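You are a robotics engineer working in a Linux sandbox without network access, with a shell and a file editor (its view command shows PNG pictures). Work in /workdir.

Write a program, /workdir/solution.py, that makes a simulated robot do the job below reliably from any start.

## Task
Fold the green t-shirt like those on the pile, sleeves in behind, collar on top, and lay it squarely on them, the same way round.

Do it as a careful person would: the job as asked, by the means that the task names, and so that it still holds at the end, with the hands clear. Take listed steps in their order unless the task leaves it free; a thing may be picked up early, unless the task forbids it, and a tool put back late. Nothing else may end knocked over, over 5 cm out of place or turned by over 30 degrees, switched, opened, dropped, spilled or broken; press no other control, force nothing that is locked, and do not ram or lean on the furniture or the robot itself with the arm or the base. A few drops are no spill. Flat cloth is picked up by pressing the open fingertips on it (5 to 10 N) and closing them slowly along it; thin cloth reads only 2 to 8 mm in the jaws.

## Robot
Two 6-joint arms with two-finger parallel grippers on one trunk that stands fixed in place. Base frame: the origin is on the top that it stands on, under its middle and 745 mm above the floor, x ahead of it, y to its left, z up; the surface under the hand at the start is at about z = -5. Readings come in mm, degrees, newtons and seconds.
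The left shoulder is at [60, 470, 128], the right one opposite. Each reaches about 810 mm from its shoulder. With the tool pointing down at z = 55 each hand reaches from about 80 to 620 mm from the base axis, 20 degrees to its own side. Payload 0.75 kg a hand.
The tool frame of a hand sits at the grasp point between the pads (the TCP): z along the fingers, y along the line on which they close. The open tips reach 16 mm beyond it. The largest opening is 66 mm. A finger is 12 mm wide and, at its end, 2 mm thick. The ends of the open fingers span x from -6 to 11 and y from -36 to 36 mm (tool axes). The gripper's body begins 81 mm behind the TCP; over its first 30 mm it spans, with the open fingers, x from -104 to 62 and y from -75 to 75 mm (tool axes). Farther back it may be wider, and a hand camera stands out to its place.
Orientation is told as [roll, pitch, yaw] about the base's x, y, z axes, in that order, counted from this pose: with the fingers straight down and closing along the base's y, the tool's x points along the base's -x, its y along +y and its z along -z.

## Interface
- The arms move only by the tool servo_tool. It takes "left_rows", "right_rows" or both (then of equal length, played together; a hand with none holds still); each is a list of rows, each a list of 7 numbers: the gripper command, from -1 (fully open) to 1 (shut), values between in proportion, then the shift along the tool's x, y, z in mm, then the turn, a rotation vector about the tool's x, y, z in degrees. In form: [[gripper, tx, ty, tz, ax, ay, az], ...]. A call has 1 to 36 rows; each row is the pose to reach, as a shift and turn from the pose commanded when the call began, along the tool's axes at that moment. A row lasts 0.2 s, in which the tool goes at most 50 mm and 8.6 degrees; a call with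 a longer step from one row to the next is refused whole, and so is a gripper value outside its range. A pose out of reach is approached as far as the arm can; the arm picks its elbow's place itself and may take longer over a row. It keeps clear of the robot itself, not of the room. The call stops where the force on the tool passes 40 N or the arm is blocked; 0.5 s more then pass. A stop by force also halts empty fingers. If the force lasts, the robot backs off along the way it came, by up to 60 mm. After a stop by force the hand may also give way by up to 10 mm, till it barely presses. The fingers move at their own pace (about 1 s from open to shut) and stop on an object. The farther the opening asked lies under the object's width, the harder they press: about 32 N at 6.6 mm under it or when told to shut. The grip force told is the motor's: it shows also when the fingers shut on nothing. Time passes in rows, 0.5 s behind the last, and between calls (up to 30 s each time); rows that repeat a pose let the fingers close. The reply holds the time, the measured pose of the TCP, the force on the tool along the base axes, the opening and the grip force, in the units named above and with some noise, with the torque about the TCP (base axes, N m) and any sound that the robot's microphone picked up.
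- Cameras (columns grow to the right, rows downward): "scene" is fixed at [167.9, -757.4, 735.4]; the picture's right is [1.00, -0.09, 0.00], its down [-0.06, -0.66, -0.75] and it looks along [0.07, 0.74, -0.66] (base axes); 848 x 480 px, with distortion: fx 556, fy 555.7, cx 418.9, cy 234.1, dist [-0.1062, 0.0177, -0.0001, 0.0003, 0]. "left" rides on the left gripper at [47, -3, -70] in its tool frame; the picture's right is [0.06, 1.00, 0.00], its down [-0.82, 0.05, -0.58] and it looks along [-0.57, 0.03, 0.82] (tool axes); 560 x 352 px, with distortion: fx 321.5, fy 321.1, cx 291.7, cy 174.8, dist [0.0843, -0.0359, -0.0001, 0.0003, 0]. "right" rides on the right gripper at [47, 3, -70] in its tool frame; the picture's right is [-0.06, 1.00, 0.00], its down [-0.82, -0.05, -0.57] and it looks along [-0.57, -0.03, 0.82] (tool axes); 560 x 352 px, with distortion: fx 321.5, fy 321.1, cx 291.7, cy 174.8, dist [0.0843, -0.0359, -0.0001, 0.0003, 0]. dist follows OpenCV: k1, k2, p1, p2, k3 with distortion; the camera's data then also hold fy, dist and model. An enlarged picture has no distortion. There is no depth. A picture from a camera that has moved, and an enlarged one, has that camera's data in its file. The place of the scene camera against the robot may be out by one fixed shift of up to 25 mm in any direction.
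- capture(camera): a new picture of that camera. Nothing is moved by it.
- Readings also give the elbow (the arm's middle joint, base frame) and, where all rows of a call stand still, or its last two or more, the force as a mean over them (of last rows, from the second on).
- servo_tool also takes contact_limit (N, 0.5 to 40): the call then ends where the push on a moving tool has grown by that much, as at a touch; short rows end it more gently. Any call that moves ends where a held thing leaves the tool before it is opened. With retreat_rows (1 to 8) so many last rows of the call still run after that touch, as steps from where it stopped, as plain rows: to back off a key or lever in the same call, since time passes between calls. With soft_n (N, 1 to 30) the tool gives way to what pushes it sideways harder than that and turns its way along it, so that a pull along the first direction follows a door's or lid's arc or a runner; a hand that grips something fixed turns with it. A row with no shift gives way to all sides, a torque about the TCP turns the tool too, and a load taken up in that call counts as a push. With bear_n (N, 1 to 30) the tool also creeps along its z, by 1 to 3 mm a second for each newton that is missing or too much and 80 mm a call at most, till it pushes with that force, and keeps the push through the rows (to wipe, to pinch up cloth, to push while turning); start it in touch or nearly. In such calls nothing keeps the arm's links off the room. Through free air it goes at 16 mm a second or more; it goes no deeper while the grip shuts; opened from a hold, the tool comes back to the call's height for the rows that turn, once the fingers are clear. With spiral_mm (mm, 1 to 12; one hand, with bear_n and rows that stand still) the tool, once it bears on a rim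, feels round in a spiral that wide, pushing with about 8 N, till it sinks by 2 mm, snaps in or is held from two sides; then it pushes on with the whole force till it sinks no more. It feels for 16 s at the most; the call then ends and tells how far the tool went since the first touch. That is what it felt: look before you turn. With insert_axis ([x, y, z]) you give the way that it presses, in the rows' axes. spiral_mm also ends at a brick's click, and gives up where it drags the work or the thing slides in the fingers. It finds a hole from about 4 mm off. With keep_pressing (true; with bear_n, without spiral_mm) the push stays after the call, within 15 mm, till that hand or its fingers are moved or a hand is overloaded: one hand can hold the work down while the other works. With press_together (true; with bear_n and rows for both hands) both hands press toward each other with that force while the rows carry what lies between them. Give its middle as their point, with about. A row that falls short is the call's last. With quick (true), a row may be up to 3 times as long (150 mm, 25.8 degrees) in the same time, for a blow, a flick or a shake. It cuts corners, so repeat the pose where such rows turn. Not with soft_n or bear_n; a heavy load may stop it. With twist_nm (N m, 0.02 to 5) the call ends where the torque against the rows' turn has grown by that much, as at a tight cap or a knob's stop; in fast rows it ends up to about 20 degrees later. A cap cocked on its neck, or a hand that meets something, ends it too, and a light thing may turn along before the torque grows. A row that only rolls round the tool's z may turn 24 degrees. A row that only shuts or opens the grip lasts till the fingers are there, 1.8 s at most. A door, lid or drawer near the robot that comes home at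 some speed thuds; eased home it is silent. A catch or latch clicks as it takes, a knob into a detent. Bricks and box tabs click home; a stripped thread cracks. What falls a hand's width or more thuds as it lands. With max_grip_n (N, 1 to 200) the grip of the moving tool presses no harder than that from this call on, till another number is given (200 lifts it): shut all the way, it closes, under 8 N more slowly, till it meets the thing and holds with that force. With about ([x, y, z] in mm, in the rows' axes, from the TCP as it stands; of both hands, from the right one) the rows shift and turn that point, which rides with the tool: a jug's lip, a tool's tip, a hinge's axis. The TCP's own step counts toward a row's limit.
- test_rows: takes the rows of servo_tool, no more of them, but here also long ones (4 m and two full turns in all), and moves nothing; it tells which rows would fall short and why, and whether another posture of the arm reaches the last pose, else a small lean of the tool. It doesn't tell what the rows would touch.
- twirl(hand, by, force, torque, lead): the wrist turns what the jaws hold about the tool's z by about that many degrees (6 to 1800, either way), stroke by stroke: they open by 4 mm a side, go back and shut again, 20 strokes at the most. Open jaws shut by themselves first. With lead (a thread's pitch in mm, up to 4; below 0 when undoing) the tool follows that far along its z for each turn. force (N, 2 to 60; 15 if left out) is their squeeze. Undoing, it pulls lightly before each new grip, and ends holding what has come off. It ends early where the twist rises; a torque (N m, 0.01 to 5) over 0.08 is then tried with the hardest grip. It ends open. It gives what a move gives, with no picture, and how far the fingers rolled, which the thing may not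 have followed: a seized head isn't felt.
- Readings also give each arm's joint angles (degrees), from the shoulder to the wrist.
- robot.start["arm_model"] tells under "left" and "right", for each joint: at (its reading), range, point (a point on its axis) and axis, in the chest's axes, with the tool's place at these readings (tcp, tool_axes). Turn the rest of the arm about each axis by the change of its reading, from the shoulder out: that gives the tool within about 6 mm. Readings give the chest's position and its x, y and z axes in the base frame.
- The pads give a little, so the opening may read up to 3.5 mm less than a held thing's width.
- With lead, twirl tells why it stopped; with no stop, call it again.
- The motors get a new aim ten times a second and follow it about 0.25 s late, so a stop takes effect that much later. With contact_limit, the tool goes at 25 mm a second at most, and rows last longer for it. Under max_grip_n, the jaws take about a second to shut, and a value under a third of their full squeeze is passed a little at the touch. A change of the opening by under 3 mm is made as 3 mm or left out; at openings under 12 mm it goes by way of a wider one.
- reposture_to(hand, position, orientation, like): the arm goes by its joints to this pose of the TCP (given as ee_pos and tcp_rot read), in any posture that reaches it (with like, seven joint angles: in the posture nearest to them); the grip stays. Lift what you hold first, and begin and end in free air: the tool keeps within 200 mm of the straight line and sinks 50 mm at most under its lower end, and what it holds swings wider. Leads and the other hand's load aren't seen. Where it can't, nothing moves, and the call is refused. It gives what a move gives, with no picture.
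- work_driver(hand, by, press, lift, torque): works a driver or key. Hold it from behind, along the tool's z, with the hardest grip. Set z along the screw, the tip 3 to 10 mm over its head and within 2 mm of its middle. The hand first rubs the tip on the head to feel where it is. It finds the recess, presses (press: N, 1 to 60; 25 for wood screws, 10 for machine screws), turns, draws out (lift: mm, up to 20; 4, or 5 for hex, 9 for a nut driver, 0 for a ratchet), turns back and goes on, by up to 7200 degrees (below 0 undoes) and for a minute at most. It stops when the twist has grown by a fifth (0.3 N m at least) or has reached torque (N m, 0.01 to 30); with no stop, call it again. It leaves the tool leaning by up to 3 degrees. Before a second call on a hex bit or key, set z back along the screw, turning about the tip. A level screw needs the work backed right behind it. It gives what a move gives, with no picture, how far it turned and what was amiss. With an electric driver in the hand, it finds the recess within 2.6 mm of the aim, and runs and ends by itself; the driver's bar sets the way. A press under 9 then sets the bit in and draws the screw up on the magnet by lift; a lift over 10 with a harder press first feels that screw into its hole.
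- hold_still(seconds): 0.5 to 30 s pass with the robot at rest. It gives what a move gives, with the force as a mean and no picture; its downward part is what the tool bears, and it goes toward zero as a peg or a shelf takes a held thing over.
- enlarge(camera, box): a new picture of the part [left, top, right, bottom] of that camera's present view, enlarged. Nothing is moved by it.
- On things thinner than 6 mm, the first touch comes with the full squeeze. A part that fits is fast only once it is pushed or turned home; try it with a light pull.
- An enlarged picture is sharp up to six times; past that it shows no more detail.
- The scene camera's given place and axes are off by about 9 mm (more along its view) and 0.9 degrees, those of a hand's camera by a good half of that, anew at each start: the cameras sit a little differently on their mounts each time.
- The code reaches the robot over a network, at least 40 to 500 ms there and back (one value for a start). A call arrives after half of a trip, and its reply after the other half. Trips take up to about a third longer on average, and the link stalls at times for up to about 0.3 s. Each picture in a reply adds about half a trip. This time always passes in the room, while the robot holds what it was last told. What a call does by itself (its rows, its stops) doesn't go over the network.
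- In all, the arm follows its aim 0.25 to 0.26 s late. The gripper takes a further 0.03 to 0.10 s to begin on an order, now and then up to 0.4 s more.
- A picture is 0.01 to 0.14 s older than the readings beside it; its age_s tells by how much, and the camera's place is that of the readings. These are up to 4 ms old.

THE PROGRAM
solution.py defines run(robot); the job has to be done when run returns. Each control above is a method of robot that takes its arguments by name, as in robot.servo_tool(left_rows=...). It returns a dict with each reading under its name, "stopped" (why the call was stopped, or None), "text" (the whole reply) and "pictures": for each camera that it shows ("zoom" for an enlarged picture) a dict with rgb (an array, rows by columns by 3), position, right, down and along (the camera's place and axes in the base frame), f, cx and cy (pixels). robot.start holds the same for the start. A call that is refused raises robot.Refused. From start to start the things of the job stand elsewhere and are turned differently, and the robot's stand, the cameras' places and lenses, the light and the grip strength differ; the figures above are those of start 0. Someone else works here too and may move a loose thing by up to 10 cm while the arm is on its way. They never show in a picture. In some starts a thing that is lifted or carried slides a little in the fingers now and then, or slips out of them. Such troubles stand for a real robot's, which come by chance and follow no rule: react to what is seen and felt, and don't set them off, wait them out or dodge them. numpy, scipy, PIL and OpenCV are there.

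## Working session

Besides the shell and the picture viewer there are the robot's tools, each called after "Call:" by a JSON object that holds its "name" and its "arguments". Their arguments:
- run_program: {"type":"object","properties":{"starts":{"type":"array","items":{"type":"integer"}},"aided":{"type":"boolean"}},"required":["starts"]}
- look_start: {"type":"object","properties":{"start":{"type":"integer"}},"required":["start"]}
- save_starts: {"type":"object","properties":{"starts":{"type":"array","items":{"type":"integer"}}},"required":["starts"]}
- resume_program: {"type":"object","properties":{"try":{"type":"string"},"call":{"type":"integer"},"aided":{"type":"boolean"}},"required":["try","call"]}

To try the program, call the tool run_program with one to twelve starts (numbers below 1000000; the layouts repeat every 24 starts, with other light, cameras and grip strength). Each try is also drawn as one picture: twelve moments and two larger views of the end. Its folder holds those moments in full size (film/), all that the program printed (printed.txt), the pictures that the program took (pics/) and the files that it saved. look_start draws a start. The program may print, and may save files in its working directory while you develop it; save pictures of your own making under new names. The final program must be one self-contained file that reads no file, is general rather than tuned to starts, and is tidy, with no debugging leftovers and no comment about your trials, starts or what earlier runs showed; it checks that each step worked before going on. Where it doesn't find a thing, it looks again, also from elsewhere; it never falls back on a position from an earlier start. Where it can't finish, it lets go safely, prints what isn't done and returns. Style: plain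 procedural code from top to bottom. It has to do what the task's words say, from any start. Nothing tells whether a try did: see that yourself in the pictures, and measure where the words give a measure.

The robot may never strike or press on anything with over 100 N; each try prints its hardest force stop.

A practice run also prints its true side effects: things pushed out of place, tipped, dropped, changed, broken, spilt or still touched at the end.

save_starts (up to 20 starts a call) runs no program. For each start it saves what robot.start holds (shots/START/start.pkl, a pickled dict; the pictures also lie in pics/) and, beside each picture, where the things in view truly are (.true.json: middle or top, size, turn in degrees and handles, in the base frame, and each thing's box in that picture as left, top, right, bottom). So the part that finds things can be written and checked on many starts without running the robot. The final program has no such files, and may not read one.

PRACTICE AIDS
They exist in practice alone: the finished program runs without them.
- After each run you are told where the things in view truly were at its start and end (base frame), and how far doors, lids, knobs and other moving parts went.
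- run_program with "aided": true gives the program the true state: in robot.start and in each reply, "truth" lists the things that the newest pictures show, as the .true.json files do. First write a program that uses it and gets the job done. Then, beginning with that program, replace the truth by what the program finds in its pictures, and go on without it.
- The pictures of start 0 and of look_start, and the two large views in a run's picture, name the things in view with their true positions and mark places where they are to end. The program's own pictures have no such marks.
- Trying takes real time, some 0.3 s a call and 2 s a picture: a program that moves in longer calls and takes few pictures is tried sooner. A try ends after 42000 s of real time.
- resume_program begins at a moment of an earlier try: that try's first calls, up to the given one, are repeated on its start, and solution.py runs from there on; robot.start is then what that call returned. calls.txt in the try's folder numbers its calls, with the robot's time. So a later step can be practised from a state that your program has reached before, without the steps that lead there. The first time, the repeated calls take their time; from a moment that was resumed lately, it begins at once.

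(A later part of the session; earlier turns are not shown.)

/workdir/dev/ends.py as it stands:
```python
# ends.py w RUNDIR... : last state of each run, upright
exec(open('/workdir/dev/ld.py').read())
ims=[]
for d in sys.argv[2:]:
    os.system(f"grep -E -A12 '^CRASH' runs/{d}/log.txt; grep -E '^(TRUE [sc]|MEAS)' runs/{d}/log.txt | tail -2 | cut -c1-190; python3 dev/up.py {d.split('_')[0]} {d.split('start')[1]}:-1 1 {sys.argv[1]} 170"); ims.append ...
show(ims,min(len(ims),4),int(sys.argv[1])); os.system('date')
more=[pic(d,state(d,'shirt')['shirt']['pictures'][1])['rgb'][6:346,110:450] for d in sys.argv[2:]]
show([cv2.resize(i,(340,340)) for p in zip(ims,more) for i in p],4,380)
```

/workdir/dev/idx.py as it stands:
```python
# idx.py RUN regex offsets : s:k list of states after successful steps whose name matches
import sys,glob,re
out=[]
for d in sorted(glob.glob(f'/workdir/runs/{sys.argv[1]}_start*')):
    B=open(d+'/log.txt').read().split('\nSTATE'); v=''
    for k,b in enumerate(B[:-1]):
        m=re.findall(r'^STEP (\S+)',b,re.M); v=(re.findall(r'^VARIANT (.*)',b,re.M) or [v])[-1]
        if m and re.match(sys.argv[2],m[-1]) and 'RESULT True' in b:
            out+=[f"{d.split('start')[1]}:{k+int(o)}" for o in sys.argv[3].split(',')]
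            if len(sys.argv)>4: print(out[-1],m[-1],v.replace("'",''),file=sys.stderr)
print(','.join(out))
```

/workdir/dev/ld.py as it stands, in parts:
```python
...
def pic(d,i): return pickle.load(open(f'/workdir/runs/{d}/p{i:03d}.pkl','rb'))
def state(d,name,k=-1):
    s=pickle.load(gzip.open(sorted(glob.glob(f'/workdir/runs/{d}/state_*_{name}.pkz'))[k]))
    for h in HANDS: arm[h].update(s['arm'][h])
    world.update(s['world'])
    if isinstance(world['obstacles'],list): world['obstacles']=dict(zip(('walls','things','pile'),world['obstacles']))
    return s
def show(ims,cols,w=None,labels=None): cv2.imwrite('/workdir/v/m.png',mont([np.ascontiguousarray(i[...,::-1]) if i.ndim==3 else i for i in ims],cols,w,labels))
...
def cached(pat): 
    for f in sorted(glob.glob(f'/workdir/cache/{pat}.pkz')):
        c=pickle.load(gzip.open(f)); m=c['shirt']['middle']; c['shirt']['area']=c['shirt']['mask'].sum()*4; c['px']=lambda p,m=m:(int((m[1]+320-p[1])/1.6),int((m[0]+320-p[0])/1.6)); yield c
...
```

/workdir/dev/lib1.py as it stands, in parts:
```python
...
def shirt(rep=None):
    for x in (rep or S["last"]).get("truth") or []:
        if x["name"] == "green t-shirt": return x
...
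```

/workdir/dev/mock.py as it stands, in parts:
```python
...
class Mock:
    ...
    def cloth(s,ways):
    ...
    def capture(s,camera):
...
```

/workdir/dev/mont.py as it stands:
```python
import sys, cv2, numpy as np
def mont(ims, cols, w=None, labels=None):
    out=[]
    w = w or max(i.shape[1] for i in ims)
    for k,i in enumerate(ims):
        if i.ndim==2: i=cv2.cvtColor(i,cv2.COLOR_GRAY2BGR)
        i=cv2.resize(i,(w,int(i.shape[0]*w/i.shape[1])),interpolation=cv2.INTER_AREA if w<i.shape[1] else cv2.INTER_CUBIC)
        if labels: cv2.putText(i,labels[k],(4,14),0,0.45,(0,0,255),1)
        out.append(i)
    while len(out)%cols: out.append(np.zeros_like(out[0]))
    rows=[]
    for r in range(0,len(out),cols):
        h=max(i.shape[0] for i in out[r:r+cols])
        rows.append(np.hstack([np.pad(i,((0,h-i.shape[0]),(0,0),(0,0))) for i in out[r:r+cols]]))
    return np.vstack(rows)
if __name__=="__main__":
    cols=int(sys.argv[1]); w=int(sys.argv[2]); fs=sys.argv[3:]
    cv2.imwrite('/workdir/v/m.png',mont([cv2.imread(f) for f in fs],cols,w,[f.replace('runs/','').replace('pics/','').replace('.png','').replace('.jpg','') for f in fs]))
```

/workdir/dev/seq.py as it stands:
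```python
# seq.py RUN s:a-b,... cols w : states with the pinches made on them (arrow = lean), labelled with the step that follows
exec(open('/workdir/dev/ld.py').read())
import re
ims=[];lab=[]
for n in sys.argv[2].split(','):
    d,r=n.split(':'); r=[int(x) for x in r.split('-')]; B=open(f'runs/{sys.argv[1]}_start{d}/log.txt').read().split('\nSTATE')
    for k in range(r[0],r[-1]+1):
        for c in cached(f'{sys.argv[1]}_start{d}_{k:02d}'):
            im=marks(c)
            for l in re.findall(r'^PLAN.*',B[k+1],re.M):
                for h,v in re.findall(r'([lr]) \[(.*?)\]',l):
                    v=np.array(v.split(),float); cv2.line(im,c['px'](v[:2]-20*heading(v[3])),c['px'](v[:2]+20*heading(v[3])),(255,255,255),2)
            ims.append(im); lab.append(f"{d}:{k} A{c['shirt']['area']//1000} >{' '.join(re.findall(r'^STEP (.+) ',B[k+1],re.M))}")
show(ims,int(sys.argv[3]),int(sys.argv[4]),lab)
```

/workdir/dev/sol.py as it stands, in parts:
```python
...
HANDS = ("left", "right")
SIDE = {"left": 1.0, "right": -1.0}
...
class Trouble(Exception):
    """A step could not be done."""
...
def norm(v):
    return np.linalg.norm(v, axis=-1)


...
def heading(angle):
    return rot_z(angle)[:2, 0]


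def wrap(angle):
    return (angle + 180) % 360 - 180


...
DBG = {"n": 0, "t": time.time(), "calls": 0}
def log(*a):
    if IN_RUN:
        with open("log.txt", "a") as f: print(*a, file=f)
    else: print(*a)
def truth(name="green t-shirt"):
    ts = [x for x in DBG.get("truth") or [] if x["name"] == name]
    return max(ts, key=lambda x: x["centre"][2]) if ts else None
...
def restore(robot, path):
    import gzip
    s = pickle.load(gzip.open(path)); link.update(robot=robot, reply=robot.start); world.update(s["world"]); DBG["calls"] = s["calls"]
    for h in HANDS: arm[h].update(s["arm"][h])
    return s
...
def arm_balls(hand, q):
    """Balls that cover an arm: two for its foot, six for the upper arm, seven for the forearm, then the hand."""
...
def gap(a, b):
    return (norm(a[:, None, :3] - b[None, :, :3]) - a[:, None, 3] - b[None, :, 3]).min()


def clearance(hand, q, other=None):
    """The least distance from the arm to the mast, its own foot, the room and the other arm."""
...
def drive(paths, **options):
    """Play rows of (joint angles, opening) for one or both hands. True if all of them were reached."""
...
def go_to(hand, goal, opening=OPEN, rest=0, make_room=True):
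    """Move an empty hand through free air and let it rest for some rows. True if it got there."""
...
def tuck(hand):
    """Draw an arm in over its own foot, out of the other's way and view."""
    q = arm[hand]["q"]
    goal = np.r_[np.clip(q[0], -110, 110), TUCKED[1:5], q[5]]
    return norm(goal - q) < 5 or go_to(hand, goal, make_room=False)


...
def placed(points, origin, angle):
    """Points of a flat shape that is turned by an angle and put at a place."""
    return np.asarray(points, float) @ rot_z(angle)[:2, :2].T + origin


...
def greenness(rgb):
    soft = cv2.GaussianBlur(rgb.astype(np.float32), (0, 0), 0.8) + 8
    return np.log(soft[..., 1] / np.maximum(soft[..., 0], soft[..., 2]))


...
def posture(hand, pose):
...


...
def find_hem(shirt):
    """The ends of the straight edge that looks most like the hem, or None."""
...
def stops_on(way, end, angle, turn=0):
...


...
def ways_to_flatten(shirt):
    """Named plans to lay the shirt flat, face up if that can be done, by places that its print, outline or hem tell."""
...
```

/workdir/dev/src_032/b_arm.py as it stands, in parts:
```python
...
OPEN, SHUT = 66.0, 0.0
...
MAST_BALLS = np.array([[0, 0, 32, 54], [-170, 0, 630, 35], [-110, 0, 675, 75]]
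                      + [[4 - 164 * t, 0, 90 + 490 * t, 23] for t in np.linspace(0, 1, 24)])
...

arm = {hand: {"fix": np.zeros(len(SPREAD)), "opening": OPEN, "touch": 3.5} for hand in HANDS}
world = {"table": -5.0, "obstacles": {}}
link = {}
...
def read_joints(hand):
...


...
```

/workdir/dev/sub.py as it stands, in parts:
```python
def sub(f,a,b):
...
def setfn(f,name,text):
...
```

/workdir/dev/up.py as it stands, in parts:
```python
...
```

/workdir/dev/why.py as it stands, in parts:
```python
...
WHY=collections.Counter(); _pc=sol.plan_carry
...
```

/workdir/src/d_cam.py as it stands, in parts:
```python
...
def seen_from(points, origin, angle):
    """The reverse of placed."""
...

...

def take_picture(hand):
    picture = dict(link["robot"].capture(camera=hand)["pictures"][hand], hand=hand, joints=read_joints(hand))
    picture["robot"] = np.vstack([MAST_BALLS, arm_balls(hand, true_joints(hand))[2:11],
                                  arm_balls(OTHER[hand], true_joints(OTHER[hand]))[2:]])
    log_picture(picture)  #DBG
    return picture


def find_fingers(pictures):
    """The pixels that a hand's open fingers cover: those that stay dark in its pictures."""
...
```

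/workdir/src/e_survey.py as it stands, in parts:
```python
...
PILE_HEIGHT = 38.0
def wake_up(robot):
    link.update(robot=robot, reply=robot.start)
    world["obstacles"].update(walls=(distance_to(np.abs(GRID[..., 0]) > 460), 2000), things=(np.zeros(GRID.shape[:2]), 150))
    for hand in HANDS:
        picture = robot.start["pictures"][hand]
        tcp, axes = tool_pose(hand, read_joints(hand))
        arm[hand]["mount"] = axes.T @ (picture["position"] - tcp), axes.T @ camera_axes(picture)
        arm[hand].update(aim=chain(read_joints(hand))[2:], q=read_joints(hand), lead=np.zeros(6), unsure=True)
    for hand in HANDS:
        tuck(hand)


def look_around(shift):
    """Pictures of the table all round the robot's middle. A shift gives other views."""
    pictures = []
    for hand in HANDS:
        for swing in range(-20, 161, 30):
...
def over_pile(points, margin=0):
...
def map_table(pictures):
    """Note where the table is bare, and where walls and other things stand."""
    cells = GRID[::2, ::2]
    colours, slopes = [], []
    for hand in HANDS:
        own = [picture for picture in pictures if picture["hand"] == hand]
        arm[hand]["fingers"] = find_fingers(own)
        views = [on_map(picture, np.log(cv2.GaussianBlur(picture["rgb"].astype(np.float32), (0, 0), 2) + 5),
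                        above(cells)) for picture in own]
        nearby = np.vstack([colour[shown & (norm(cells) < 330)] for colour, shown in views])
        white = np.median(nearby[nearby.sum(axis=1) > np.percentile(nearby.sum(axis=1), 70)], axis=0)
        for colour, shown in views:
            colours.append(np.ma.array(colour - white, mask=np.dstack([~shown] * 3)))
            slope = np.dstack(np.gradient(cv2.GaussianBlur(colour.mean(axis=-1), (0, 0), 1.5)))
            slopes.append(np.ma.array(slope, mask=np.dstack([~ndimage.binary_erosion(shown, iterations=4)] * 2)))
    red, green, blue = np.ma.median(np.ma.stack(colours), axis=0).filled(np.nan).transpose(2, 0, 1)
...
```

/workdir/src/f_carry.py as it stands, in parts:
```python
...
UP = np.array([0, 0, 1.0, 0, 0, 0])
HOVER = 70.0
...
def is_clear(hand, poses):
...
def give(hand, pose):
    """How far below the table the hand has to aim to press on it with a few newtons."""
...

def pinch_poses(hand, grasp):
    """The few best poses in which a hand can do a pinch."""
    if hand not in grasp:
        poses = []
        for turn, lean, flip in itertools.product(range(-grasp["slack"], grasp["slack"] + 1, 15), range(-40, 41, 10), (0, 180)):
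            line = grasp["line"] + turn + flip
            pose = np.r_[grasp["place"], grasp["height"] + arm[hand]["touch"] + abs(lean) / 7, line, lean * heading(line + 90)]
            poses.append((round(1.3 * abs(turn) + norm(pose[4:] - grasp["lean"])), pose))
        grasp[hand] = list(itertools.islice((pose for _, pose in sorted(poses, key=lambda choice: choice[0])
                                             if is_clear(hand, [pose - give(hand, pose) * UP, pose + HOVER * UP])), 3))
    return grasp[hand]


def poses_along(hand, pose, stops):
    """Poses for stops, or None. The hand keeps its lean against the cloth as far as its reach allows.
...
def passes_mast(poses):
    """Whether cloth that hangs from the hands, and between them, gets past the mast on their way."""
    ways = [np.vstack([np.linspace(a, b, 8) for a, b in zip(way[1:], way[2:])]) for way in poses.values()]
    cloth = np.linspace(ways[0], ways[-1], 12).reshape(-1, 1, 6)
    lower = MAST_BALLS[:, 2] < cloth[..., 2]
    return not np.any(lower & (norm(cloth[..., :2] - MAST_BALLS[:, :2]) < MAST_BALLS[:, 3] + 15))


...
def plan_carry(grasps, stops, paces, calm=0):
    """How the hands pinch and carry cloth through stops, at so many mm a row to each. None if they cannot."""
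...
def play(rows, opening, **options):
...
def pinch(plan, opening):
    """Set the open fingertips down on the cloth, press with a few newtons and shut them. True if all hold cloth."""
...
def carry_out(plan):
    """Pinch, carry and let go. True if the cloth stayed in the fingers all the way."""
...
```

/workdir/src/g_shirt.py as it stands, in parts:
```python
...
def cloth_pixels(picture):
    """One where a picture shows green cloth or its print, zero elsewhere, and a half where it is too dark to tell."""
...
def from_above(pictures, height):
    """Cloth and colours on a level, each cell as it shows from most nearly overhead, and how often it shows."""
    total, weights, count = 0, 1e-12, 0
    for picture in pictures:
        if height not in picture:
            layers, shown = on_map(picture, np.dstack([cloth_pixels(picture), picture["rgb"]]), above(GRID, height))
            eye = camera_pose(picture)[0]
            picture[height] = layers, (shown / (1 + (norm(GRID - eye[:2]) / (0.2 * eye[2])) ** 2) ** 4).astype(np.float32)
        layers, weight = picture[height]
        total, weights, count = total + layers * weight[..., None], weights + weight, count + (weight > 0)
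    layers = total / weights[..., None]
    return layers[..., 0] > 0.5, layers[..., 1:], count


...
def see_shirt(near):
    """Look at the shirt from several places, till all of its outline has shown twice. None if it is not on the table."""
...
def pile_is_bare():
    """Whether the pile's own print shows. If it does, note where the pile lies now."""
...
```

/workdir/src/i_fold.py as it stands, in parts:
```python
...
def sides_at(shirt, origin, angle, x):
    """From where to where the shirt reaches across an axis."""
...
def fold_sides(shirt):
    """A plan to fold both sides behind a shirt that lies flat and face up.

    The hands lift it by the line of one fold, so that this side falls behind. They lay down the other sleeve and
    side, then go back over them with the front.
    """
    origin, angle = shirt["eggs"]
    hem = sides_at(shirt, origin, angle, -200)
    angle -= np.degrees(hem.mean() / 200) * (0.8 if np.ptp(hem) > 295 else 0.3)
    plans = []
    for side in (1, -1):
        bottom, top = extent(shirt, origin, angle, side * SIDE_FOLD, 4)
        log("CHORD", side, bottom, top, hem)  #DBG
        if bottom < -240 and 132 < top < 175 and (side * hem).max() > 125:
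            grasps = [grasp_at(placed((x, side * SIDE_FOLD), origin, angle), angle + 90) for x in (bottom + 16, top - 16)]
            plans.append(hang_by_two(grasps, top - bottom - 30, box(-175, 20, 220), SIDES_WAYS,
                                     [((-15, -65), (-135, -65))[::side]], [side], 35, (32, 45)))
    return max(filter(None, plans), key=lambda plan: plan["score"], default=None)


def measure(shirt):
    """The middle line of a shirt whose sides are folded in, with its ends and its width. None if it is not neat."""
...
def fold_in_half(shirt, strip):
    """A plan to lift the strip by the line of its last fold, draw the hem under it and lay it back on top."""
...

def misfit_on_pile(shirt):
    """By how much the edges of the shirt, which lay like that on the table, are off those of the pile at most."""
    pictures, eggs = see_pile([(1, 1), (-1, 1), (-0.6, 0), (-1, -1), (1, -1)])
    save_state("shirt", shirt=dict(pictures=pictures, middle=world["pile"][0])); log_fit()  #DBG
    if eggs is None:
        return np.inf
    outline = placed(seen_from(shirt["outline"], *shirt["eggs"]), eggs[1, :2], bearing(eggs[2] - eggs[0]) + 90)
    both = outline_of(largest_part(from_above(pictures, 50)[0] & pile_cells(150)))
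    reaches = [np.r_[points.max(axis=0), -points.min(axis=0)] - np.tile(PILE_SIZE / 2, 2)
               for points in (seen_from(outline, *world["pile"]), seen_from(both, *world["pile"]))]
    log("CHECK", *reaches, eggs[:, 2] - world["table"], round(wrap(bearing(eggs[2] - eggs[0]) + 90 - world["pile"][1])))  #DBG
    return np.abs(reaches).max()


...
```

```bash
cd /workdir && tail -3 runs/033_start38/calls.txt | cut -c1-200; free -g | head -2; python3 dev/up.py 033 $(python3 dev/idx.py 033 onto -1,0) 7 225 170
```

```text
124 232.7 s servo_tool
125 238.0 s servo_tool
126 239.9 s servo_tool
               total        used        free      shared  buff/cache   available
Mem:               3           0           1           0           1           3
```

View /workdir/v/m.png

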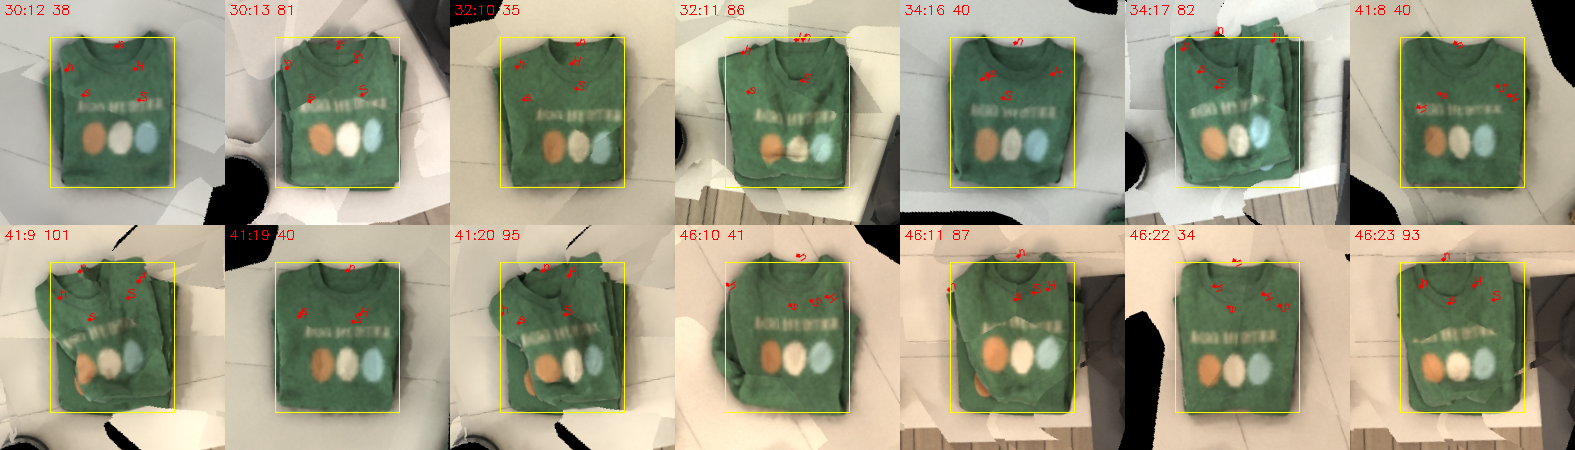

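```bash
cd /workdir
cat > dev/t_reach.py <<'EOF'
exec(open('/workdir/dev/ld.py').read())
piles=[(160,-179,-18),(140,-232,-34),(88,-240,-5),(194,-206,0),(25,-195,-29),(101,-200,18),(121,-258,-18),(215,-211,-8),(29,-207,18),(56,-233,20),(76,-252,-5),(-43,-234,25),(-46,-219,26),(45,-215,-34),(81,-195,1),(41,217,203),(-56,210,220),(51,196,202),(-39,152,191)]
for p in piles:
    o,a=np.array(p[:2],float),p[2]; opts={}
    for h in HANDS:
        sg=SIDE[h]*(1 if abs(a)<90 else -1); opts[h]=[[],[]]
        for t,s,l,f in itertools.product((-30,0,30),(-10,0,10,20,35,50),(-55,-40,-20,0,20,40,55,70),(0,180)):
            for k,(x,z) in enumerate(((52,50),(-75,200))):
                q=posture(h,np.r_[placed((x,70*sg),o,a),z,a+90+t+f,placed((-l,-s*sg),0,a+t)])
                if q is not None and clearance(h,q)>8: opts[h][k].append((abs(t)+1.5*abs(s-15)+.6*abs(l),(t,s,l,f),arm_balls(h,q)))
    out=[]
    for k in (0,1):
        c=sorted(itertools.product(opts['left'][k],opts['right'][k]),key=lambda c:c[0][0]+c[1][0])
        b=next((x for x in c if gap(x[0][2],x[1][2])>8),None); out.append(b and (b[0][1],b[1][1]))
    print(p,[len(opts[h][k]) for k in (0,1) for h in HANDS],*out)
EOF
python3 dev/t_reach.py | tr -d ' '
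```

```text
(160,-179,-18)[113,185,122,262]((0,20,0,0),(0,10,0,0))((0,10,0,0),(0,10,0,0))
(140,-232,-34)[53,85,78,237]((0,20,-20,0),(0,0,0,0))((0,10,-20,0),(0,10,0,0))
(88,-240,-5)[62,95,57,224]((0,20,0,0),(0,10,20,0))((0,35,0,0),(0,10,0,0))
(194,-206,0)[105,187,90,251]((0,20,0,0),(0,10,0,0))((0,20,0,0),(0,10,0,0))
(25,-195,-29)[57,121,52,220]((0,20,0,0),(0,10,0,0))((0,20,0,0),(0,10,0,0))
(101,-200,18)[104,172,66,234]((0,10,0,0),(0,10,0,0))((0,20,20,0),(0,10,0,0))
(121,-258,-18)[60,31,54,220]((0,20,-20,180),(30,10,20,0))((0,35,0,0),(0,10,0,0))
(215,-211,-8)[85,189,100,255]((0,20,0,180),(0,10,0,0))((0,20,0,180),(0,10,0,0))
(29,-207,18)[65,153,44,235]((0,10,0,0),(0,10,0,0))((0,20,40,0),(0,10,0,0))
(56,-233,20)[80,131,58,209]((0,10,0,0),(0,10,0,0))((0,20,40,0),(0,10,0,0))
(76,-252,-5)[59,31,52,214]((0,20,0,0),(30,10,20,0))((0,35,0,0),(0,10,0,0))
(-43,-234,25)[37,130,17,212]((0,10,20,0),(0,10,0,0))((0,10,55,0),(0,10,0,0))
(-46,-219,26)[30,147,29,215]((0,0,20,0),(0,20,0,0))((0,10,55,0),(0,10,0,0))
(45,-215,-34)[55,85,52,216]((0,10,-20,0),(0,10,0,180))((0,20,0,0),(0,10,0,0))
(81,-195,1)[94,156,64,256]((0,10,0,0),(0,10,0,0))((0,20,0,0),(0,10,0,0))
(41,217,203)[148,40,220,74]((0,10,0,0),(0,10,0,0))((0,10,0,0),(0,20,40,0))
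(-56,210,220)[177,32,151,40]((0,10,0,0),(0,20,-20,180))((0,10,0,0),(0,20,40,0))
(51,196,202)[165,42,247,87]((0,10,0,0),(0,10,0,180))((0,10,0,0),(0,20,20,0))
(-39,152,191)[205,46,253,74]((0,10,0,0),(0,10,20,0))((0,10,0,0),(0,10,0,0))
```

```bash
cd /workdir && grep -E '^(edges|PILE)' runs/033_start24/log.txt | cut -c1-200; python3 - <<'EOF'
exec(open('/workdir/dev/ld.py').read())
n=len(glob.glob('runs/033_start24/p*.pkl')); print(n)
P=[pic('033_start24',i) for i in (2,3,4,n-8,n-7)]
for p in P: g=greenness(p['rgb']); print(p['hand'],np.percentile(g,[10,50,90,97,99.5])*100)
show([p['rgb'] for p in P],5,310); os.system('cp v/m.png v/a.png')
EOF
grep -c '^calib' runs/033_start24/log.txt; python3 dev/seq.py 033 25:4-5,34:3-4,35:3-4,35:6-7,35:12,35:16,44:3-4,44:15,44:19,46:14-15,34:7-10,25:10 7 225
```

```text
edges [(np.float64(64.0), array([-1. ,  0.1])), (np.float64(668.0), array([ 1. , -0.1]))] 732.0
PILE (np.float64(33.0), array([ 0.7, -0.5]))
90
left [-23.6 -22.1 -19.3 -18.6  10.3]
left [-24.7 -22.5 -19.1  10.   11.9]
left [-25.6 -22.7  -8.6  10.8  12.1]
left [-28.6 -22.6 -12.9  11.   12.1]
right [-2.6 -1.2 21.7 24.8 26.3]
1
```

View /workdir/v/a.png

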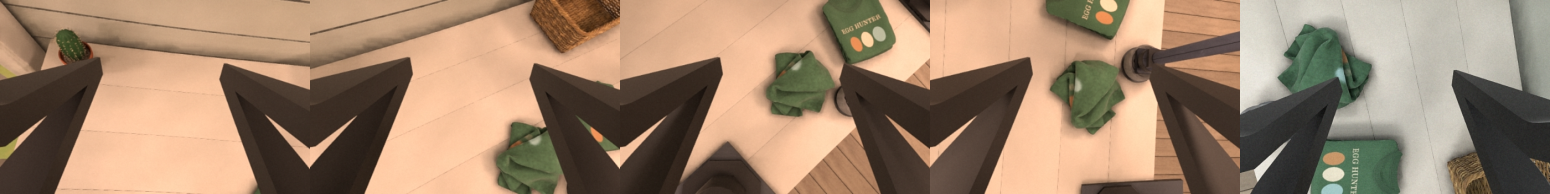

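View /workdir/v/m.png

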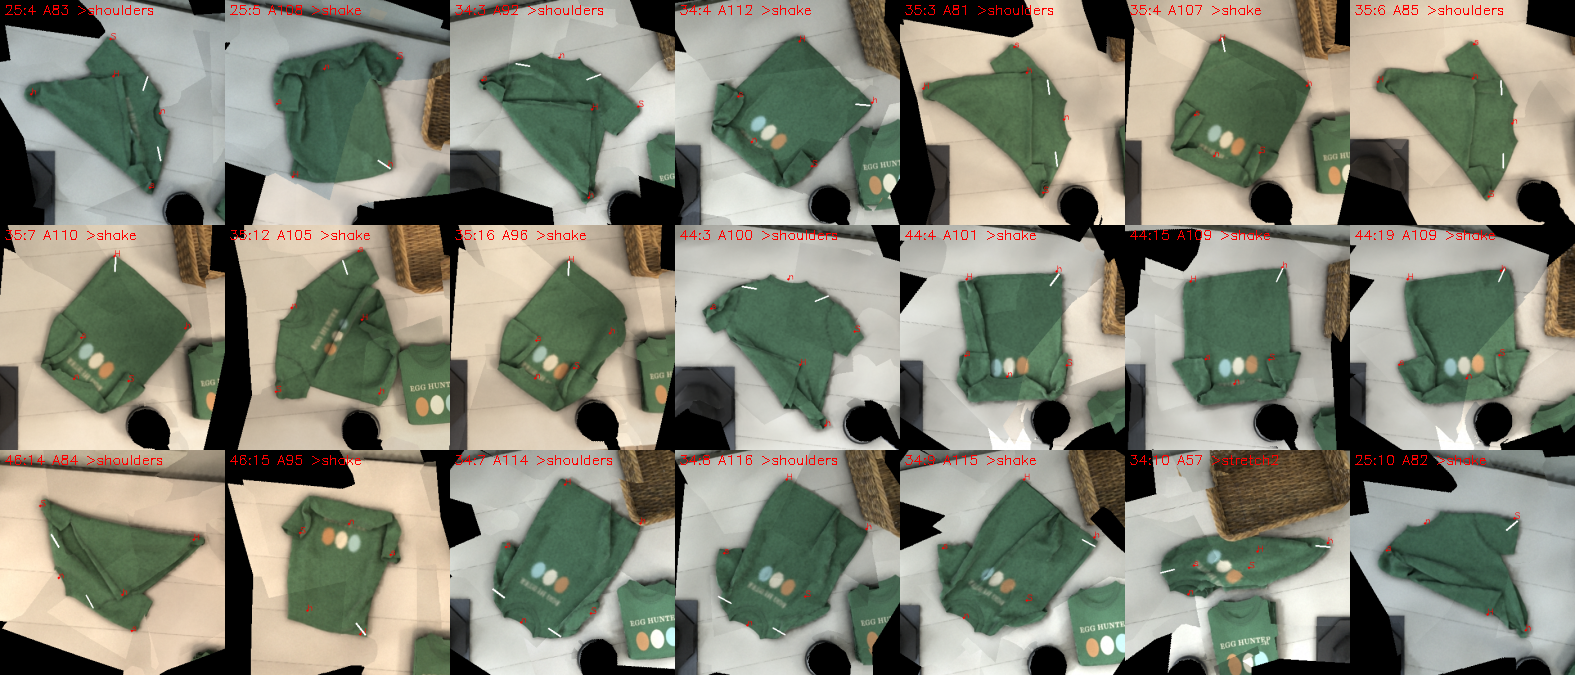

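```bash
cd /workdir && cat > dev/t_why.py <<'EOF'
exec(open('/workdir/dev/ld.py').read()); exec(open('/workdir/dev/why.py').read())
for n in sys.argv[2].split(','):
    d,k=n.split(':'); d=f'{sys.argv[1]}_start{d}'; c=next(cached(f'{d}_{int(k):02d}')); state(d,'shirt',int(k)); sh=c['shirt']; WHY.clear(); L=[]; sol.log=lambda *a:L.append(' '.join(map(str,a)))
    h=find_hem(sh); r=next(((a,round(p['twist']),round(p['score'])) for a,p in sol.ways_to_flatten(sh) if p),None)
    print(n,'eggs',bool(sh['eggs']),'hem',None if h is None else h.ravel(),round(min(DBG['doubt'],999)),r,[l[7:] for l in L if l[:3]=='OPT'],dict(WHY))
EOF
python3 dev/t_why.py 033 34:4,35:4,35:7,44:4,44:15,25:5,25:10,46:15,47:13 | cut -c1-300
```

```text
34:4 eggs True hem [ 278. -122.  472.   74.] 36 None ['hem 1 None'] {'right stop3': 36, 'right stop6': 31, 'mast': 29, 'right stop2': 11, 'right stop5': 3}
35:4 eggs True hem [ 320. -118.  462.  130.] 34 None ['hem 1 None'] {'right stop6': 42, 'right stop3': 18, 'mast': 48, 'right stop2': 10, 'left stop3': 2}
35:7 eggs True hem [ 280. -130.  480.   82.] 19 None ['hem 1 None'] {'right stop6': 40, 'mast': 42, 'right stop3': 14, 'left stop6': 4}
44:4 eggs True hem [408. -24. 384. 262.] 22 None ['hem 1 None'] {'right stop6': 40, 'right stop3': 34, 'mast': 22, 'right stop1': 4}
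44:15 eggs True hem [432. -32. 390. 250.] 27 None ['hem 1 None'] {}
25:5 eggs False hem [438. 272. 154. 224.] 45 None [] {'right stop6': 41, 'mast': 23, 'right stop3': 31, 'right stop2': 2, 'left stop3': 3}
25:10 eggs False hem None 999 None ['right side -1 None', 'collar -1 None', 'right side 1 None', 'collar 1 None'] {'left stop6': 13, 'mast': 15, 'right stop6': 19, 'left stop3': 35, 'right stop3': 11, 'left stop2': 27}
46:15 eggs True hem None 112 None [] {}
47:13 eggs False hem [150.   4. 396. 170.] 17 None ['hem 1 None', 'left side 1 None', 'right side 1 None'] {'right stop6': 125, 'mast': 68, 'right stop2': 38, 'right stop3': 27, 'right stop5': 5, 'left stop6': 3, 'left stop2': 22, 'left stop3': 2}
```

```bash
cd /workdir && cp -r src dev/src_033 && cat > /tmp/ed.py <<'EOF'
exec(open('/workdir/dev/sub.py').read())
# white balance
sub('src/b_arm.py','"opening": OPEN, "touch": 3.5}','"opening": OPEN, "touch": 3.5, "gains": np.ones(3)}')
sub('src/d_cam.py','''def take_picture(hand):
    picture = dict(link["robot"].capture(camera=hand)["pictures"][hand], hand=hand, joints=read_joints(hand))
''','''def tinted(rgb, gains):
    return np.clip(rgb * gains, 0, 255).astype(np.uint8)


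def balance_white(hand, pictures):
    """Take the colour cast out of a hand's pictures, these and all later ones. The table is their lightest part."""
    pixels = np.vstack([picture["rgb"][::4, ::4].reshape(-1, 3) for picture in pictures])
    pixels = pixels[pixels.max(axis=1) < 254]
    white = np.median(pixels[pixels[:, 2] >= np.percentile(pixels[:, 2], 85)], axis=0)
    arm[hand]["gains"] = arm[hand]["gains"] * white.mean() / white
    for picture in pictures:
        picture["rgb"] = tinted(picture["rgb"], white.mean() / white)


def take_picture(hand):
    picture = dict(link["robot"].capture(camera=hand)["pictures"][hand], hand=hand, joints=read_joints(hand))
    picture["rgb"] = tinted(picture["rgb"], arm[hand]["gains"])
''')
sub('src/e_survey.py','''160)
        tuck(hand)''','''160)
        tuck(hand)
        own = [picture for picture in pictures if picture["hand"] == hand]
        if len(own) < 3:
            raise Trouble(f"the {hand} hand cannot look around")
        balance_white(hand, own)
        arm[hand]["fingers"] = find_fingers(own)''')
sub('src/e_survey.py','''        arm[hand]["fingers"] = find_fingers(own)
        views''','''        views''')
sub('src/g_shirt.py','''np.dstack([cloth_pixels(picture), picture["rgb"]])''','''np.dstack([np.uint8(255 * cloth_pixels(picture)), picture["rgb"]])''')
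sub('src/g_shirt.py','layers[..., 0] > 0.5, layers','layers[..., 0] > 127, layers')
# tilted pinches
setfn('src/f_carry.py','grasp_at','''
def grasp_at(place, line, slack=15, opening=40, height=0, lean=(0, 0), tilt=0):
    """A pinch along a line, give or take some degrees, with the fingers leaning across it as nearly as they can as asked.

    With a tilt they also lean along the line, so that the rear finger slides in under an edge.
    """
    height += PILE_HEIGHT * over_pile(place) + opening / 2 * np.sin(np.radians(tilt))
    return {"place": place, "line": line, "slack": slack, "opening": opening, "height": height, "lean": np.array(lean), "tilt": tilt}
''')
setfn('src/f_carry.py','pinch_poses','''
def pinch_poses(hand, grasp):
    """The few best poses in which a hand can do a pinch."""
    if hand not in grasp:
        poses = []
        for turn, lean, flip in itertools.product(range(-grasp["slack"], grasp["slack"] + 1, 15), range(-40, 41, 10), (0, 180)):
            line, height = grasp["line"] + turn, grasp["height"] + arm[hand]["touch"] + abs(lean) / 7
            across = lean * heading(line + 90)
            pose = np.r_[grasp["place"], height, line + flip, across + grasp["tilt"] * heading(line)]
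            poses.append((round(1.3 * abs(turn) + norm(across - grasp["lean"])), pose))
        grasp[hand] = list(itertools.islice((pose for _, pose in sorted(poses, key=lambda choice: choice[0])
                                             if is_clear(hand, [pose - give(hand, pose) * UP, pose + HOVER * UP])), 3))
    return grasp[hand]
''')
sub('src/f_carry.py','''    lower = MAST_BALLS[:, 2] < cloth[..., 2]
    return not np.any(lower & (norm(cloth[..., :2] - MAST_BALLS[:, :2]) < MAST_BALLS[:, 3] + 15))''','''    pole = MAST_BALLS[1:]
    return not np.any((pole[:, 2] < cloth[..., 2] + 90) & (norm(cloth[..., :2] - pole[:, :2]) < pole[:, 3] + 20))''')
sub('src/i_fold.py','def misfit_on_pile','''def lift_onto_pile(shirt, packet):
    """A plan to take the folded shirt by its sides under the shoulders and to lay it on the pile, the fold first."""
    origin, angle, x = packet["origin"], packet["angle"], packet["top"] - HOLD
    ys = sides_at(shirt, origin, angle, x) + (INSET, -INSET)
    ends = placed([(x - (packet["bottom"] + packet["top"] - 8) / 2, y) for y in ys], *world["pile"])
    turn, plans = wrap(world["pile"][1] - angle), []
    for tilts, leans, hands in itertools.product(((15, 15), (5, 25), (25, 5)), ((0, 0), (20, -20), (-20, 20)), (HANDS, HANDS[::-1])):
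        grasps = [grasp_at(placed((x, y), origin, angle), angle - 90 * np.sign(y), 15, 58, 2, lean * heading(angle), tilt)
                  for y, lean, tilt in zip(ys, leans, tilts)]
        places = np.array([grasp["place"] for grasp in grasps])
        lifted, begins = places + PILE_WAY[0][0] * heading(angle), ends + PILE_WAY[0][0] * heading(world["pile"][1])
        halfway = placed(lifted - lifted.mean(axis=0), (lifted + begins).mean(axis=0) / 2, turn / 2)
        stops = [stops_on([(0, 45), (-50, 135), PILE_WAY[0]], places[i], angle) + [(*halfway[i], PILE_WAY[0][1], turn / 2)]
                 + stops_on(PILE_WAY, ends[i], world["pile"][1], turn) for i in (0, 1)]
        plans.append(plan_carry(dict(zip(hands, grasps)), dict(zip(hands, stops)), [30, 45, 45, 50, 50, 20] + [35] * (len(PILE_WAY) - 2), 5))
    plan = min(filter(None, plans), key=lambda plan: round(plan["twist"] / 15), default=None)
    log("TWISTS", [p and round(p["twist"]) for p in plans])  #DBG
    return plan and dict(plan, middle=world["pile"][0])


def misfit_on_pile''')
EOF
python3 /tmp/ed.py; cat > dev/e10.py <<'EOF'
HOLD=65; INSET=14; PILE_WAY=[(-150,230),(-148,195),(-75,150),(-20,90),(0,56)]
def filmed(plan,n):
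    hands=list(plan["grasps"]); opening=max(g["opening"] for g in plan["grasps"].values())
    log("PLAN", *[f"{h[0]} {w[0]} -> {w[-2]}" for h, w in plan["poses"].items()])
    for h in hands: go_to(h,plan["down"][h][0],opening,make_room=h==hands[0])
    pinch(plan,opening); N=len(plan["carry"][hands[0]])
    for i in range(0,N,n):
        play({h:w[i:i+n] for h,w in plan["carry"].items()},SHUT,quick=True); cam="scene"
        r=link["robot"].capture(camera=cam); cv2.imwrite(f"f{DBG['calls']:03d}.png",r["pictures"][cam]["rgb"][...,::-1])
    drive({hand: [(q, 26) for q in [arm[hand]["q"]] + way] for hand, way in plan["away"].items()}, quick=True)
    for h in hands: tuck(h)
def log_shape(shirt):
    p=measure(shirt); t=truth(); o,a=(p["origin"],p["angle"]) if p else shirt["eggs"]
    log("TRUE shape",*[seen_from(np.array(t[k])[...,:2],o,a).round().astype(int).tolist() for k in ("corners","own_corners","neck")],round(t["top_z"]-world["table"]))
EOF
cat dev/e10.py - > dev/e.py <<'EOF'
TOP_LENGTH=218
@guarded
def run(robot):
    s=restore(robot,"/workdir/runs/018_start2/state_166_shirt.pkz"); shirt=s["shirt"]
    plan=fold_in_half(shirt,measure(shirt)); carry_out(plan); shirt=see_shirt(plan["middle"]); log_shape(shirt); pile_is_bare()
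    filmed(lift_onto_pile(shirt,measure(shirt)),9); misfit_on_pile(shirt)
EOF
bash dev/build.sh dev/e.py; python3 dev/dry.py | tail -1; cat > dev/t_lift.py <<'EOF'
exec(open('/workdir/dev/ld.py').read()); exec(open('/workdir/dev/why.py').read()); exec(open('/workdir/dev/e10.py').read(),sol.__dict__)
sol.log=lambda *a:None
for n in sys.argv[1].split(','):
    d,k=n.split(':'); sh=state(d.replace('.','_start'),'shirt',int(k))['shirt']; p=measure(sh); WHY.clear(); t=time.time(); pl=sol.lift_onto_pile(sh,p)
    print(n,p['origin'].round(),round(wrap(p['angle'])),'%.0fs'%(time.time()-t),pl and (round(pl['twist']),[w[0][4:].round() for w in pl['poses'].values()]),dict(WHY))
EOF
python3 dev/t_lift.py 032.2:-1,033.30:12,033.32:10,033.34:16,033.41:7,033.41:19,033.46:9,033.46:21,018.0:7,018.1:10,018.13:12,018.6:11 | sed 's/array//g' | cut -c1-220
```

```text
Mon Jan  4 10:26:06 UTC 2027
{'right': (array([274.8,  45.6,   9.8, -71.2,  28.4,   9.6]), array([239.4, 149.8,  20. , -71.2,  28.4,   9.6])), 'left': (array([387.5,  83.9,   8.5, -71.2, -28.4,  -9.6]), array([352.1, 188. ,  20. , -71.2, -28.4,  -9.6]))} 40.0 16
032.2:-1 [313. 126.] -70 4s (20, [([ 7., 24.]), ([ -7., -24.])]) {'left stop7': 2, 'ok tw20': 6, 'left stop4': 7, 'ok tw40': 3}
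033.30:12 [254.  63.] 11 10s None {'left stop7': 3, 'mast': 9, 'left stop8': 3, 'left stop4': 3}
033.32:10 [233. 104.] 17 4s (0, [([18., 11.]), ([-12., -30.])]) {'left stop4': 6, 'ok tw20': 4, 'ok tw0': 2, 'ok tw40': 3, 'right nopinch': 3}
033.34:16 [226.  64.] 14 5s (0, [([16., 19.]), ([-26., -22.])]) {'right nopinch': 5, 'ok tw0': 4, 'ok tw40': 3, 'ok tw20': 2, 'left stop8': 1, 'left stop4': 3}
033.41:7 [339. 188.] -61 7s (20, [([ 4., 25.]), ([ -4., -25.])]) {'left stop8': 2, 'ok tw40': 3, 'right nopinch': 7, 'ok tw20': 6}
033.41:19 [243. 103.] 9 5s (0, [([-2., 15.]), ([  2., -15.])]) {'left stop8': 3, 'ok tw0': 9, 'right nopinch': 6}
033.46:9 [322. 113.] -61 4s (20, [([13.,  7.]), ([-13.,  -7.])]) {'left stop4': 7, 'ok tw20': 6, 'ok tw40': 3, 'left stop5': 2}
033.46:21 [322. 116.] -63 7s (20, [([-5., 20.]), ([-13., -29.])]) {'left stop4': 7, 'ok tw20': 3, 'ok tw40': 4, 'left stop5': 2, 'arms': 2}
018.0:7 [331. 212.] -76 7s (30, [([19., 26.]), ([  0., -21.])]) {'right nopinch': 7, 'ok tw40': 8, 'left stop8': 2, 'ok tw20': 1}
018.1:10 [218. 212.] -59 6s (40, [([18., -1.]), ([-13.,  -8.])]) {'left stop7': 8, 'ok tw40': 9, 'left stop6': 1}
018.13:12 [205. 184.] -60 8s None {'left stop4': 8, 'right stop8': 9, 'left stop5': 1}
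018.6:11 [159. 158.] -61 12s None {'left stop3': 9, 'right stop3': 9}
```

Call:
{"name": "resume_program", "arguments": {"try": "018_start2", "call": 166, "aided": true}}

```text
start 2: the program ran to its end; ended at 434 s after 47 calls; force stops 0; side effects: none; picture: runs/034_start2/film.png
truly, at the start (base frame, mm): green t-shirt middle [164.0, 107.0, 13.0], its own corners (two of the hem, then the upper outer ends) [[112.0, 87.0, -6.0], [169.0, 112.0, -7.0], [193.0, 43.0, -8.0], [129.0, 225.0, -7.0]], the middle of its top edge [213.0, 139.0, -7.0], 22% lying open; washing basket middle [459.0, -429.0, 56.0], turned -92.0 degrees; folded green t-shirt middle [94.0, -242.0, 22.0], turned -96.0 degrees
truly, at the end (base frame, mm): green t-shirt middle [90.0, -245.0, 47.0], its own corners (two of the hem, then the upper outer ends) [[104.0, -174.0, 34.0], [121.0, -298.0, 34.0], [151.0, -215.0, 46.0], [132.0, -262.0, 46.0]], the middle of its top edge [194.0, -269.0, 34.0], 28% lying open; folded green t-shirt middle [94.0, -242.0, 22.0], turned -96.0 degrees; folded green t-shirt middle [92.0, -251.0, 1.0], turned -98.0 degrees; washing basket middle [459.0, -429.0, 56.0], turned -92.0 degrees
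```

```bash
cd /workdir && d=$(ls -d runs/034*); d=${d#runs/}; grep -E 'pinch|play|>>|TWIST|PLAN|CHECK' runs/$d/log.txt | tail -16 | cut -c1-190; cat dev/film.py; python3 dev/ends.py 340 $d
```

```text
  #172 play t=351.9 r [229.8 146.5  24.7] err [-2.3  1.1 -1.9] F [-1.1, -8.7, 0.6] w 6.2 g 7.0 real 39
  #172 play t=351.9 l [357.6 189.9  27.2] err [ 0.2 -0.6 -6.2] F [6.3, -4.2, -0.5] w 5.9 g 4.8 real 39
TWISTS [None, None, None, 40, None, 30, None, 30, None, 40, None, 20, None, None, None, 55, None, 40]
PLAN r [260.7  12.    9.7  19.3  -1.9  20.5] -> [ 128.9 -332.    56.    85.   -21.2  -13.2] l [424.8  69.5  18.3  19.3 -17.  -27.1] -> [ 144.  -158.8   56.    85.    17.8  -26.6]
  #191 pinch t=394.4 r [262.1   4.2  11.5] err [3.9 1.2 5.1] F [0.6, 1.0, 5.2] w 57.9 g 0.1 real 6
  #191 pinch t=394.4 l [430.3  74.5  20.1] err [3.4 3.1 0.6] F [1.0, 1.8, 5.5] w 57.8 g 0.0 real 6
  #192 pinch t=400.2 r [262.1   4.2  12.1] err [ 8.9 -1.3  2.3] F [0.6, -1.9, 5.1] w 7.4 g 7.9 real 76
  #192 pinch t=400.2 l [430.3  74.5  16. ] err [-3.  -1.5  0.3] F [-4.3, 1.6, 6.1] w 4.6 g 32.9 real 76
  #193 play t=402.6 r [215.1 108.1 207.1] err [ 6.1 -2.7 -2.3] F [-0.9, -9.9, -4.2] w 6.6 g 5.2 real 26
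  #193 play t=402.6 l [384.4 182.3 208.1] err [-2.3 -2.5 -7.8] F [5.0, -4.4, 1.8] w 4.5 g 33.0 real 26
  #195 play t=405.3 r [  57.2 -173.4  236.4] err [ 2.  -0.3  0.1] F [2.0, 6.3, 1.9] w 6.2 g 4.5 real 26
  #195 play t=405.3 l [128.5 -12.  236.5] err [-1.8 -2.5 -1.6] F [-1.1, 4.4, -2.5] w 4.5 g 32.8 real 26
  #197 play t=407.9 r [  13.4 -323.3  186.3] err [0.3 0.4 2.7] F [0.6, 7.7, 0.7] w 6.6 g 5.6 real 27
  #197 play t=407.9 l [  21.8 -139.6  185.9] err [-1.7 -1.6  2. ] F [1.7, 5.4, -2.8] w 4.5 g 33.1 real 27
  #199 play t=410.1 r [ 137.  -328.8   61.8] err [-0.7  2.8  2.5] F [-2.0, 1.6, 1.6] w 6.4 g 4.4 real 21
  #199 play t=410.1 l [ 141.7 -151.7   62.5] err [-4.4 -2.1  5.5] F [-0.6, -2.5, 2.8] w 4.5 g 33.1 real 21
# film.py RUNDIR cols w [crop x0,y0,x1,y1]
exec(open('/workdir/dev/ld.py').read())
d=sys.argv[1]; c=eval(sys.argv[4]) if len(sys.argv)>4 else (0,0,999,999)
os.system(f"python3 dev/up.py {d.split('_')[0]} {d.split('start')[1]}:-1 1 400 190"); last=cv2.imread('v/m.png')[...,::-1]
ims=[cv2.imread(f)[c[1]:c[3],c[0]:c[2],::-1] for f in sorted(glob.glob(f'runs/{d}/f[0-9]*.png'))]
if ims: h,w=ims[0].shape[:2]; l=np.zeros((h,w,3),np.uint8); m=min(h,w); l[:m,:m]=cv2.resize(last,(m,m)); show(ims+[l],int(sys.argv[2]),int(sys.argv[3]))
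os.system(f"date; grep -E -A12 '^CRASH' runs/{d}/log.txt; grep -E '^(TRUE|TRACK|EGGS|MEAS|RESULT)' runs/{d}/log.txt | cut -c1-170")
MEASURE -53 161 offset [5.7 7.8] [166. 169. 174. 178. 181. 185. 190. 196. 200. 202. 202. 201.]
TRUE corners [[90.0, 88.0], [-98.0, 82.0], [-97.0, -93.0], [94.0, -106.0]] neck [102. -16.] top 42.0 pile [94.0, -242.0, 22.0] -96.0
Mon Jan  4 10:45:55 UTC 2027
```

View /workdir/v/m.png

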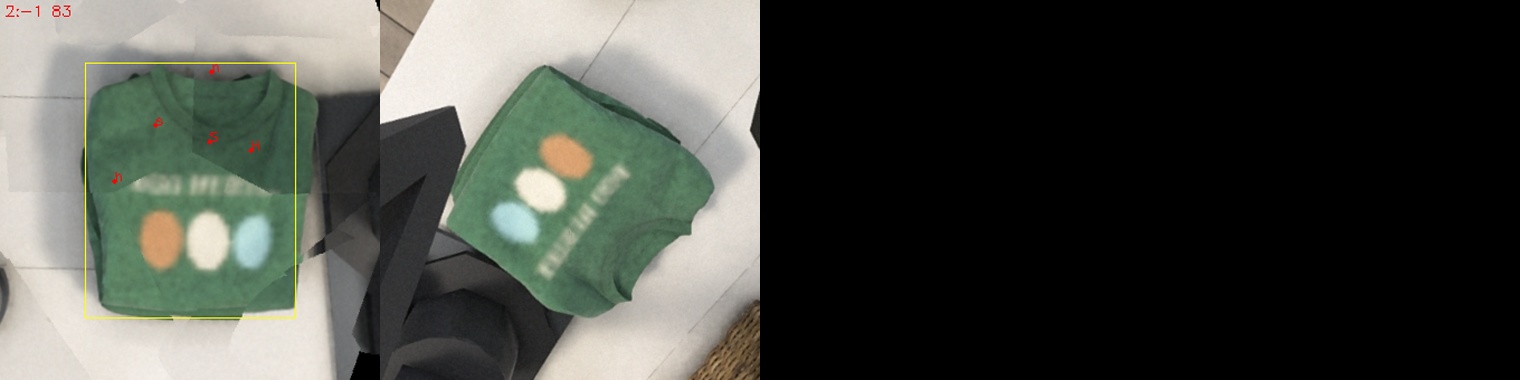

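```bash
cd /workdir; python3 dev/film.py 034_start2 5 310 250,40,620,400 | grep -E 'shape|MEAS'; for n in 30 32 34 41 46 25; do grep -E '^MEAS' runs/033_start$n/log.txt | awk '$2<-235||$2>-100' | awk '$3>140' | grep -v ' 3[0-9][0-9]\.' | sed "s/MEASURE/$n/; s/\. / /g; s/offset //" | cut -c1-100; done
```

```text
MEASURE -272 161 offset [1.  7.1] [173. 168. 169. 170. 168. 166. 165. 164. 164. 163. 160. 159.]
MEASURE -53 161 offset [5.7 7.8] [166. 169. 174. 178. 181. 185. 190. 196. 200. 202. 202. 201.]
TRUE shape [[145, 102], [-50, 80], [-52, -80], [141, -99]] [[70, 56], [83, -26], [106, 47], [94, -3]] [150, 2] 37
MEASURE -53 161 offset [5.7 7.8] [166. 169. 174. 178. 181. 185. 190. 196. 200. 202. 202. 201.]
30 -273 160 [-0.4  5.2] [177 166 158 156 157 158 153 148 146 147 146 145.]
30 -72 159 [11  16.8] [158 161 166 170 173 178 181 186 186 186 181 161.]
32 -260 171 [11.7 17.4] [176 171 170 166 167 167 164 162 161 164 165 164.]
32 -58 165 [20.3 26.5] [171 170 171 174 179 183 186 189 191 196 198 196.]
34 -267 171 [ 3.2 -5.4] [160 161 163 162 159 161 158 157 156 156 154 150.]
34 -64 161 [  0.5 -11.6] [161 164 169 176 180 185 188 188 191 195 194 191.]
41 -275 160 [ -8.4 -21 ] [178 176 174 169 166 170 171 168 165 168 170 172.]
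41 -72 157 [-7.6 -9.9] [172 173 174 174 175 178 182 188 192 193 187 187.]
41 -72 162 [-6.1 -7.6] [168 170 173 173 174 176 181 188 191 188 187 187.]
41 -268 163 [14.8 14 ] [182 178 175 172 171 169 169 165 164 163 166 165.]
41 -67 156 [15.6 10.8] [173 179 182 184 186 188 191 194 198 193 186 184.]
46 -275 149 [ 8.6 -4.8] [177 169 161 150 142 142 143 143 145 149 150 150.]
46 -84 152 [ 9.6 11.1] [164 173 183 195 206 208 209 202 188 164 160 160.]
46 -83 152 [12.8 15.9] [173 180 192 203 209 209 207 207 201 170 164 164.]
46 -263 163 [ -9 -15.] [162 162 159 157 157 158 158 156 155 153 156 157.]
46 -70 167 [ -8.8 -15.2] [160 162 163 163 165 168 170 173 176 179 180 177.]
46 -64 163 [-4.4 -2.3] [157 160 163 163 167 169 173 175 178 180 184 182.]
25 -276 158 [13.3 23.8] [175 173 173 176 174 173 170 169 169 170 168 167.]
25 -80 153 [16.5 30.2] [173 172 173 187 190 194 197 203 203 186 186 184.]
```

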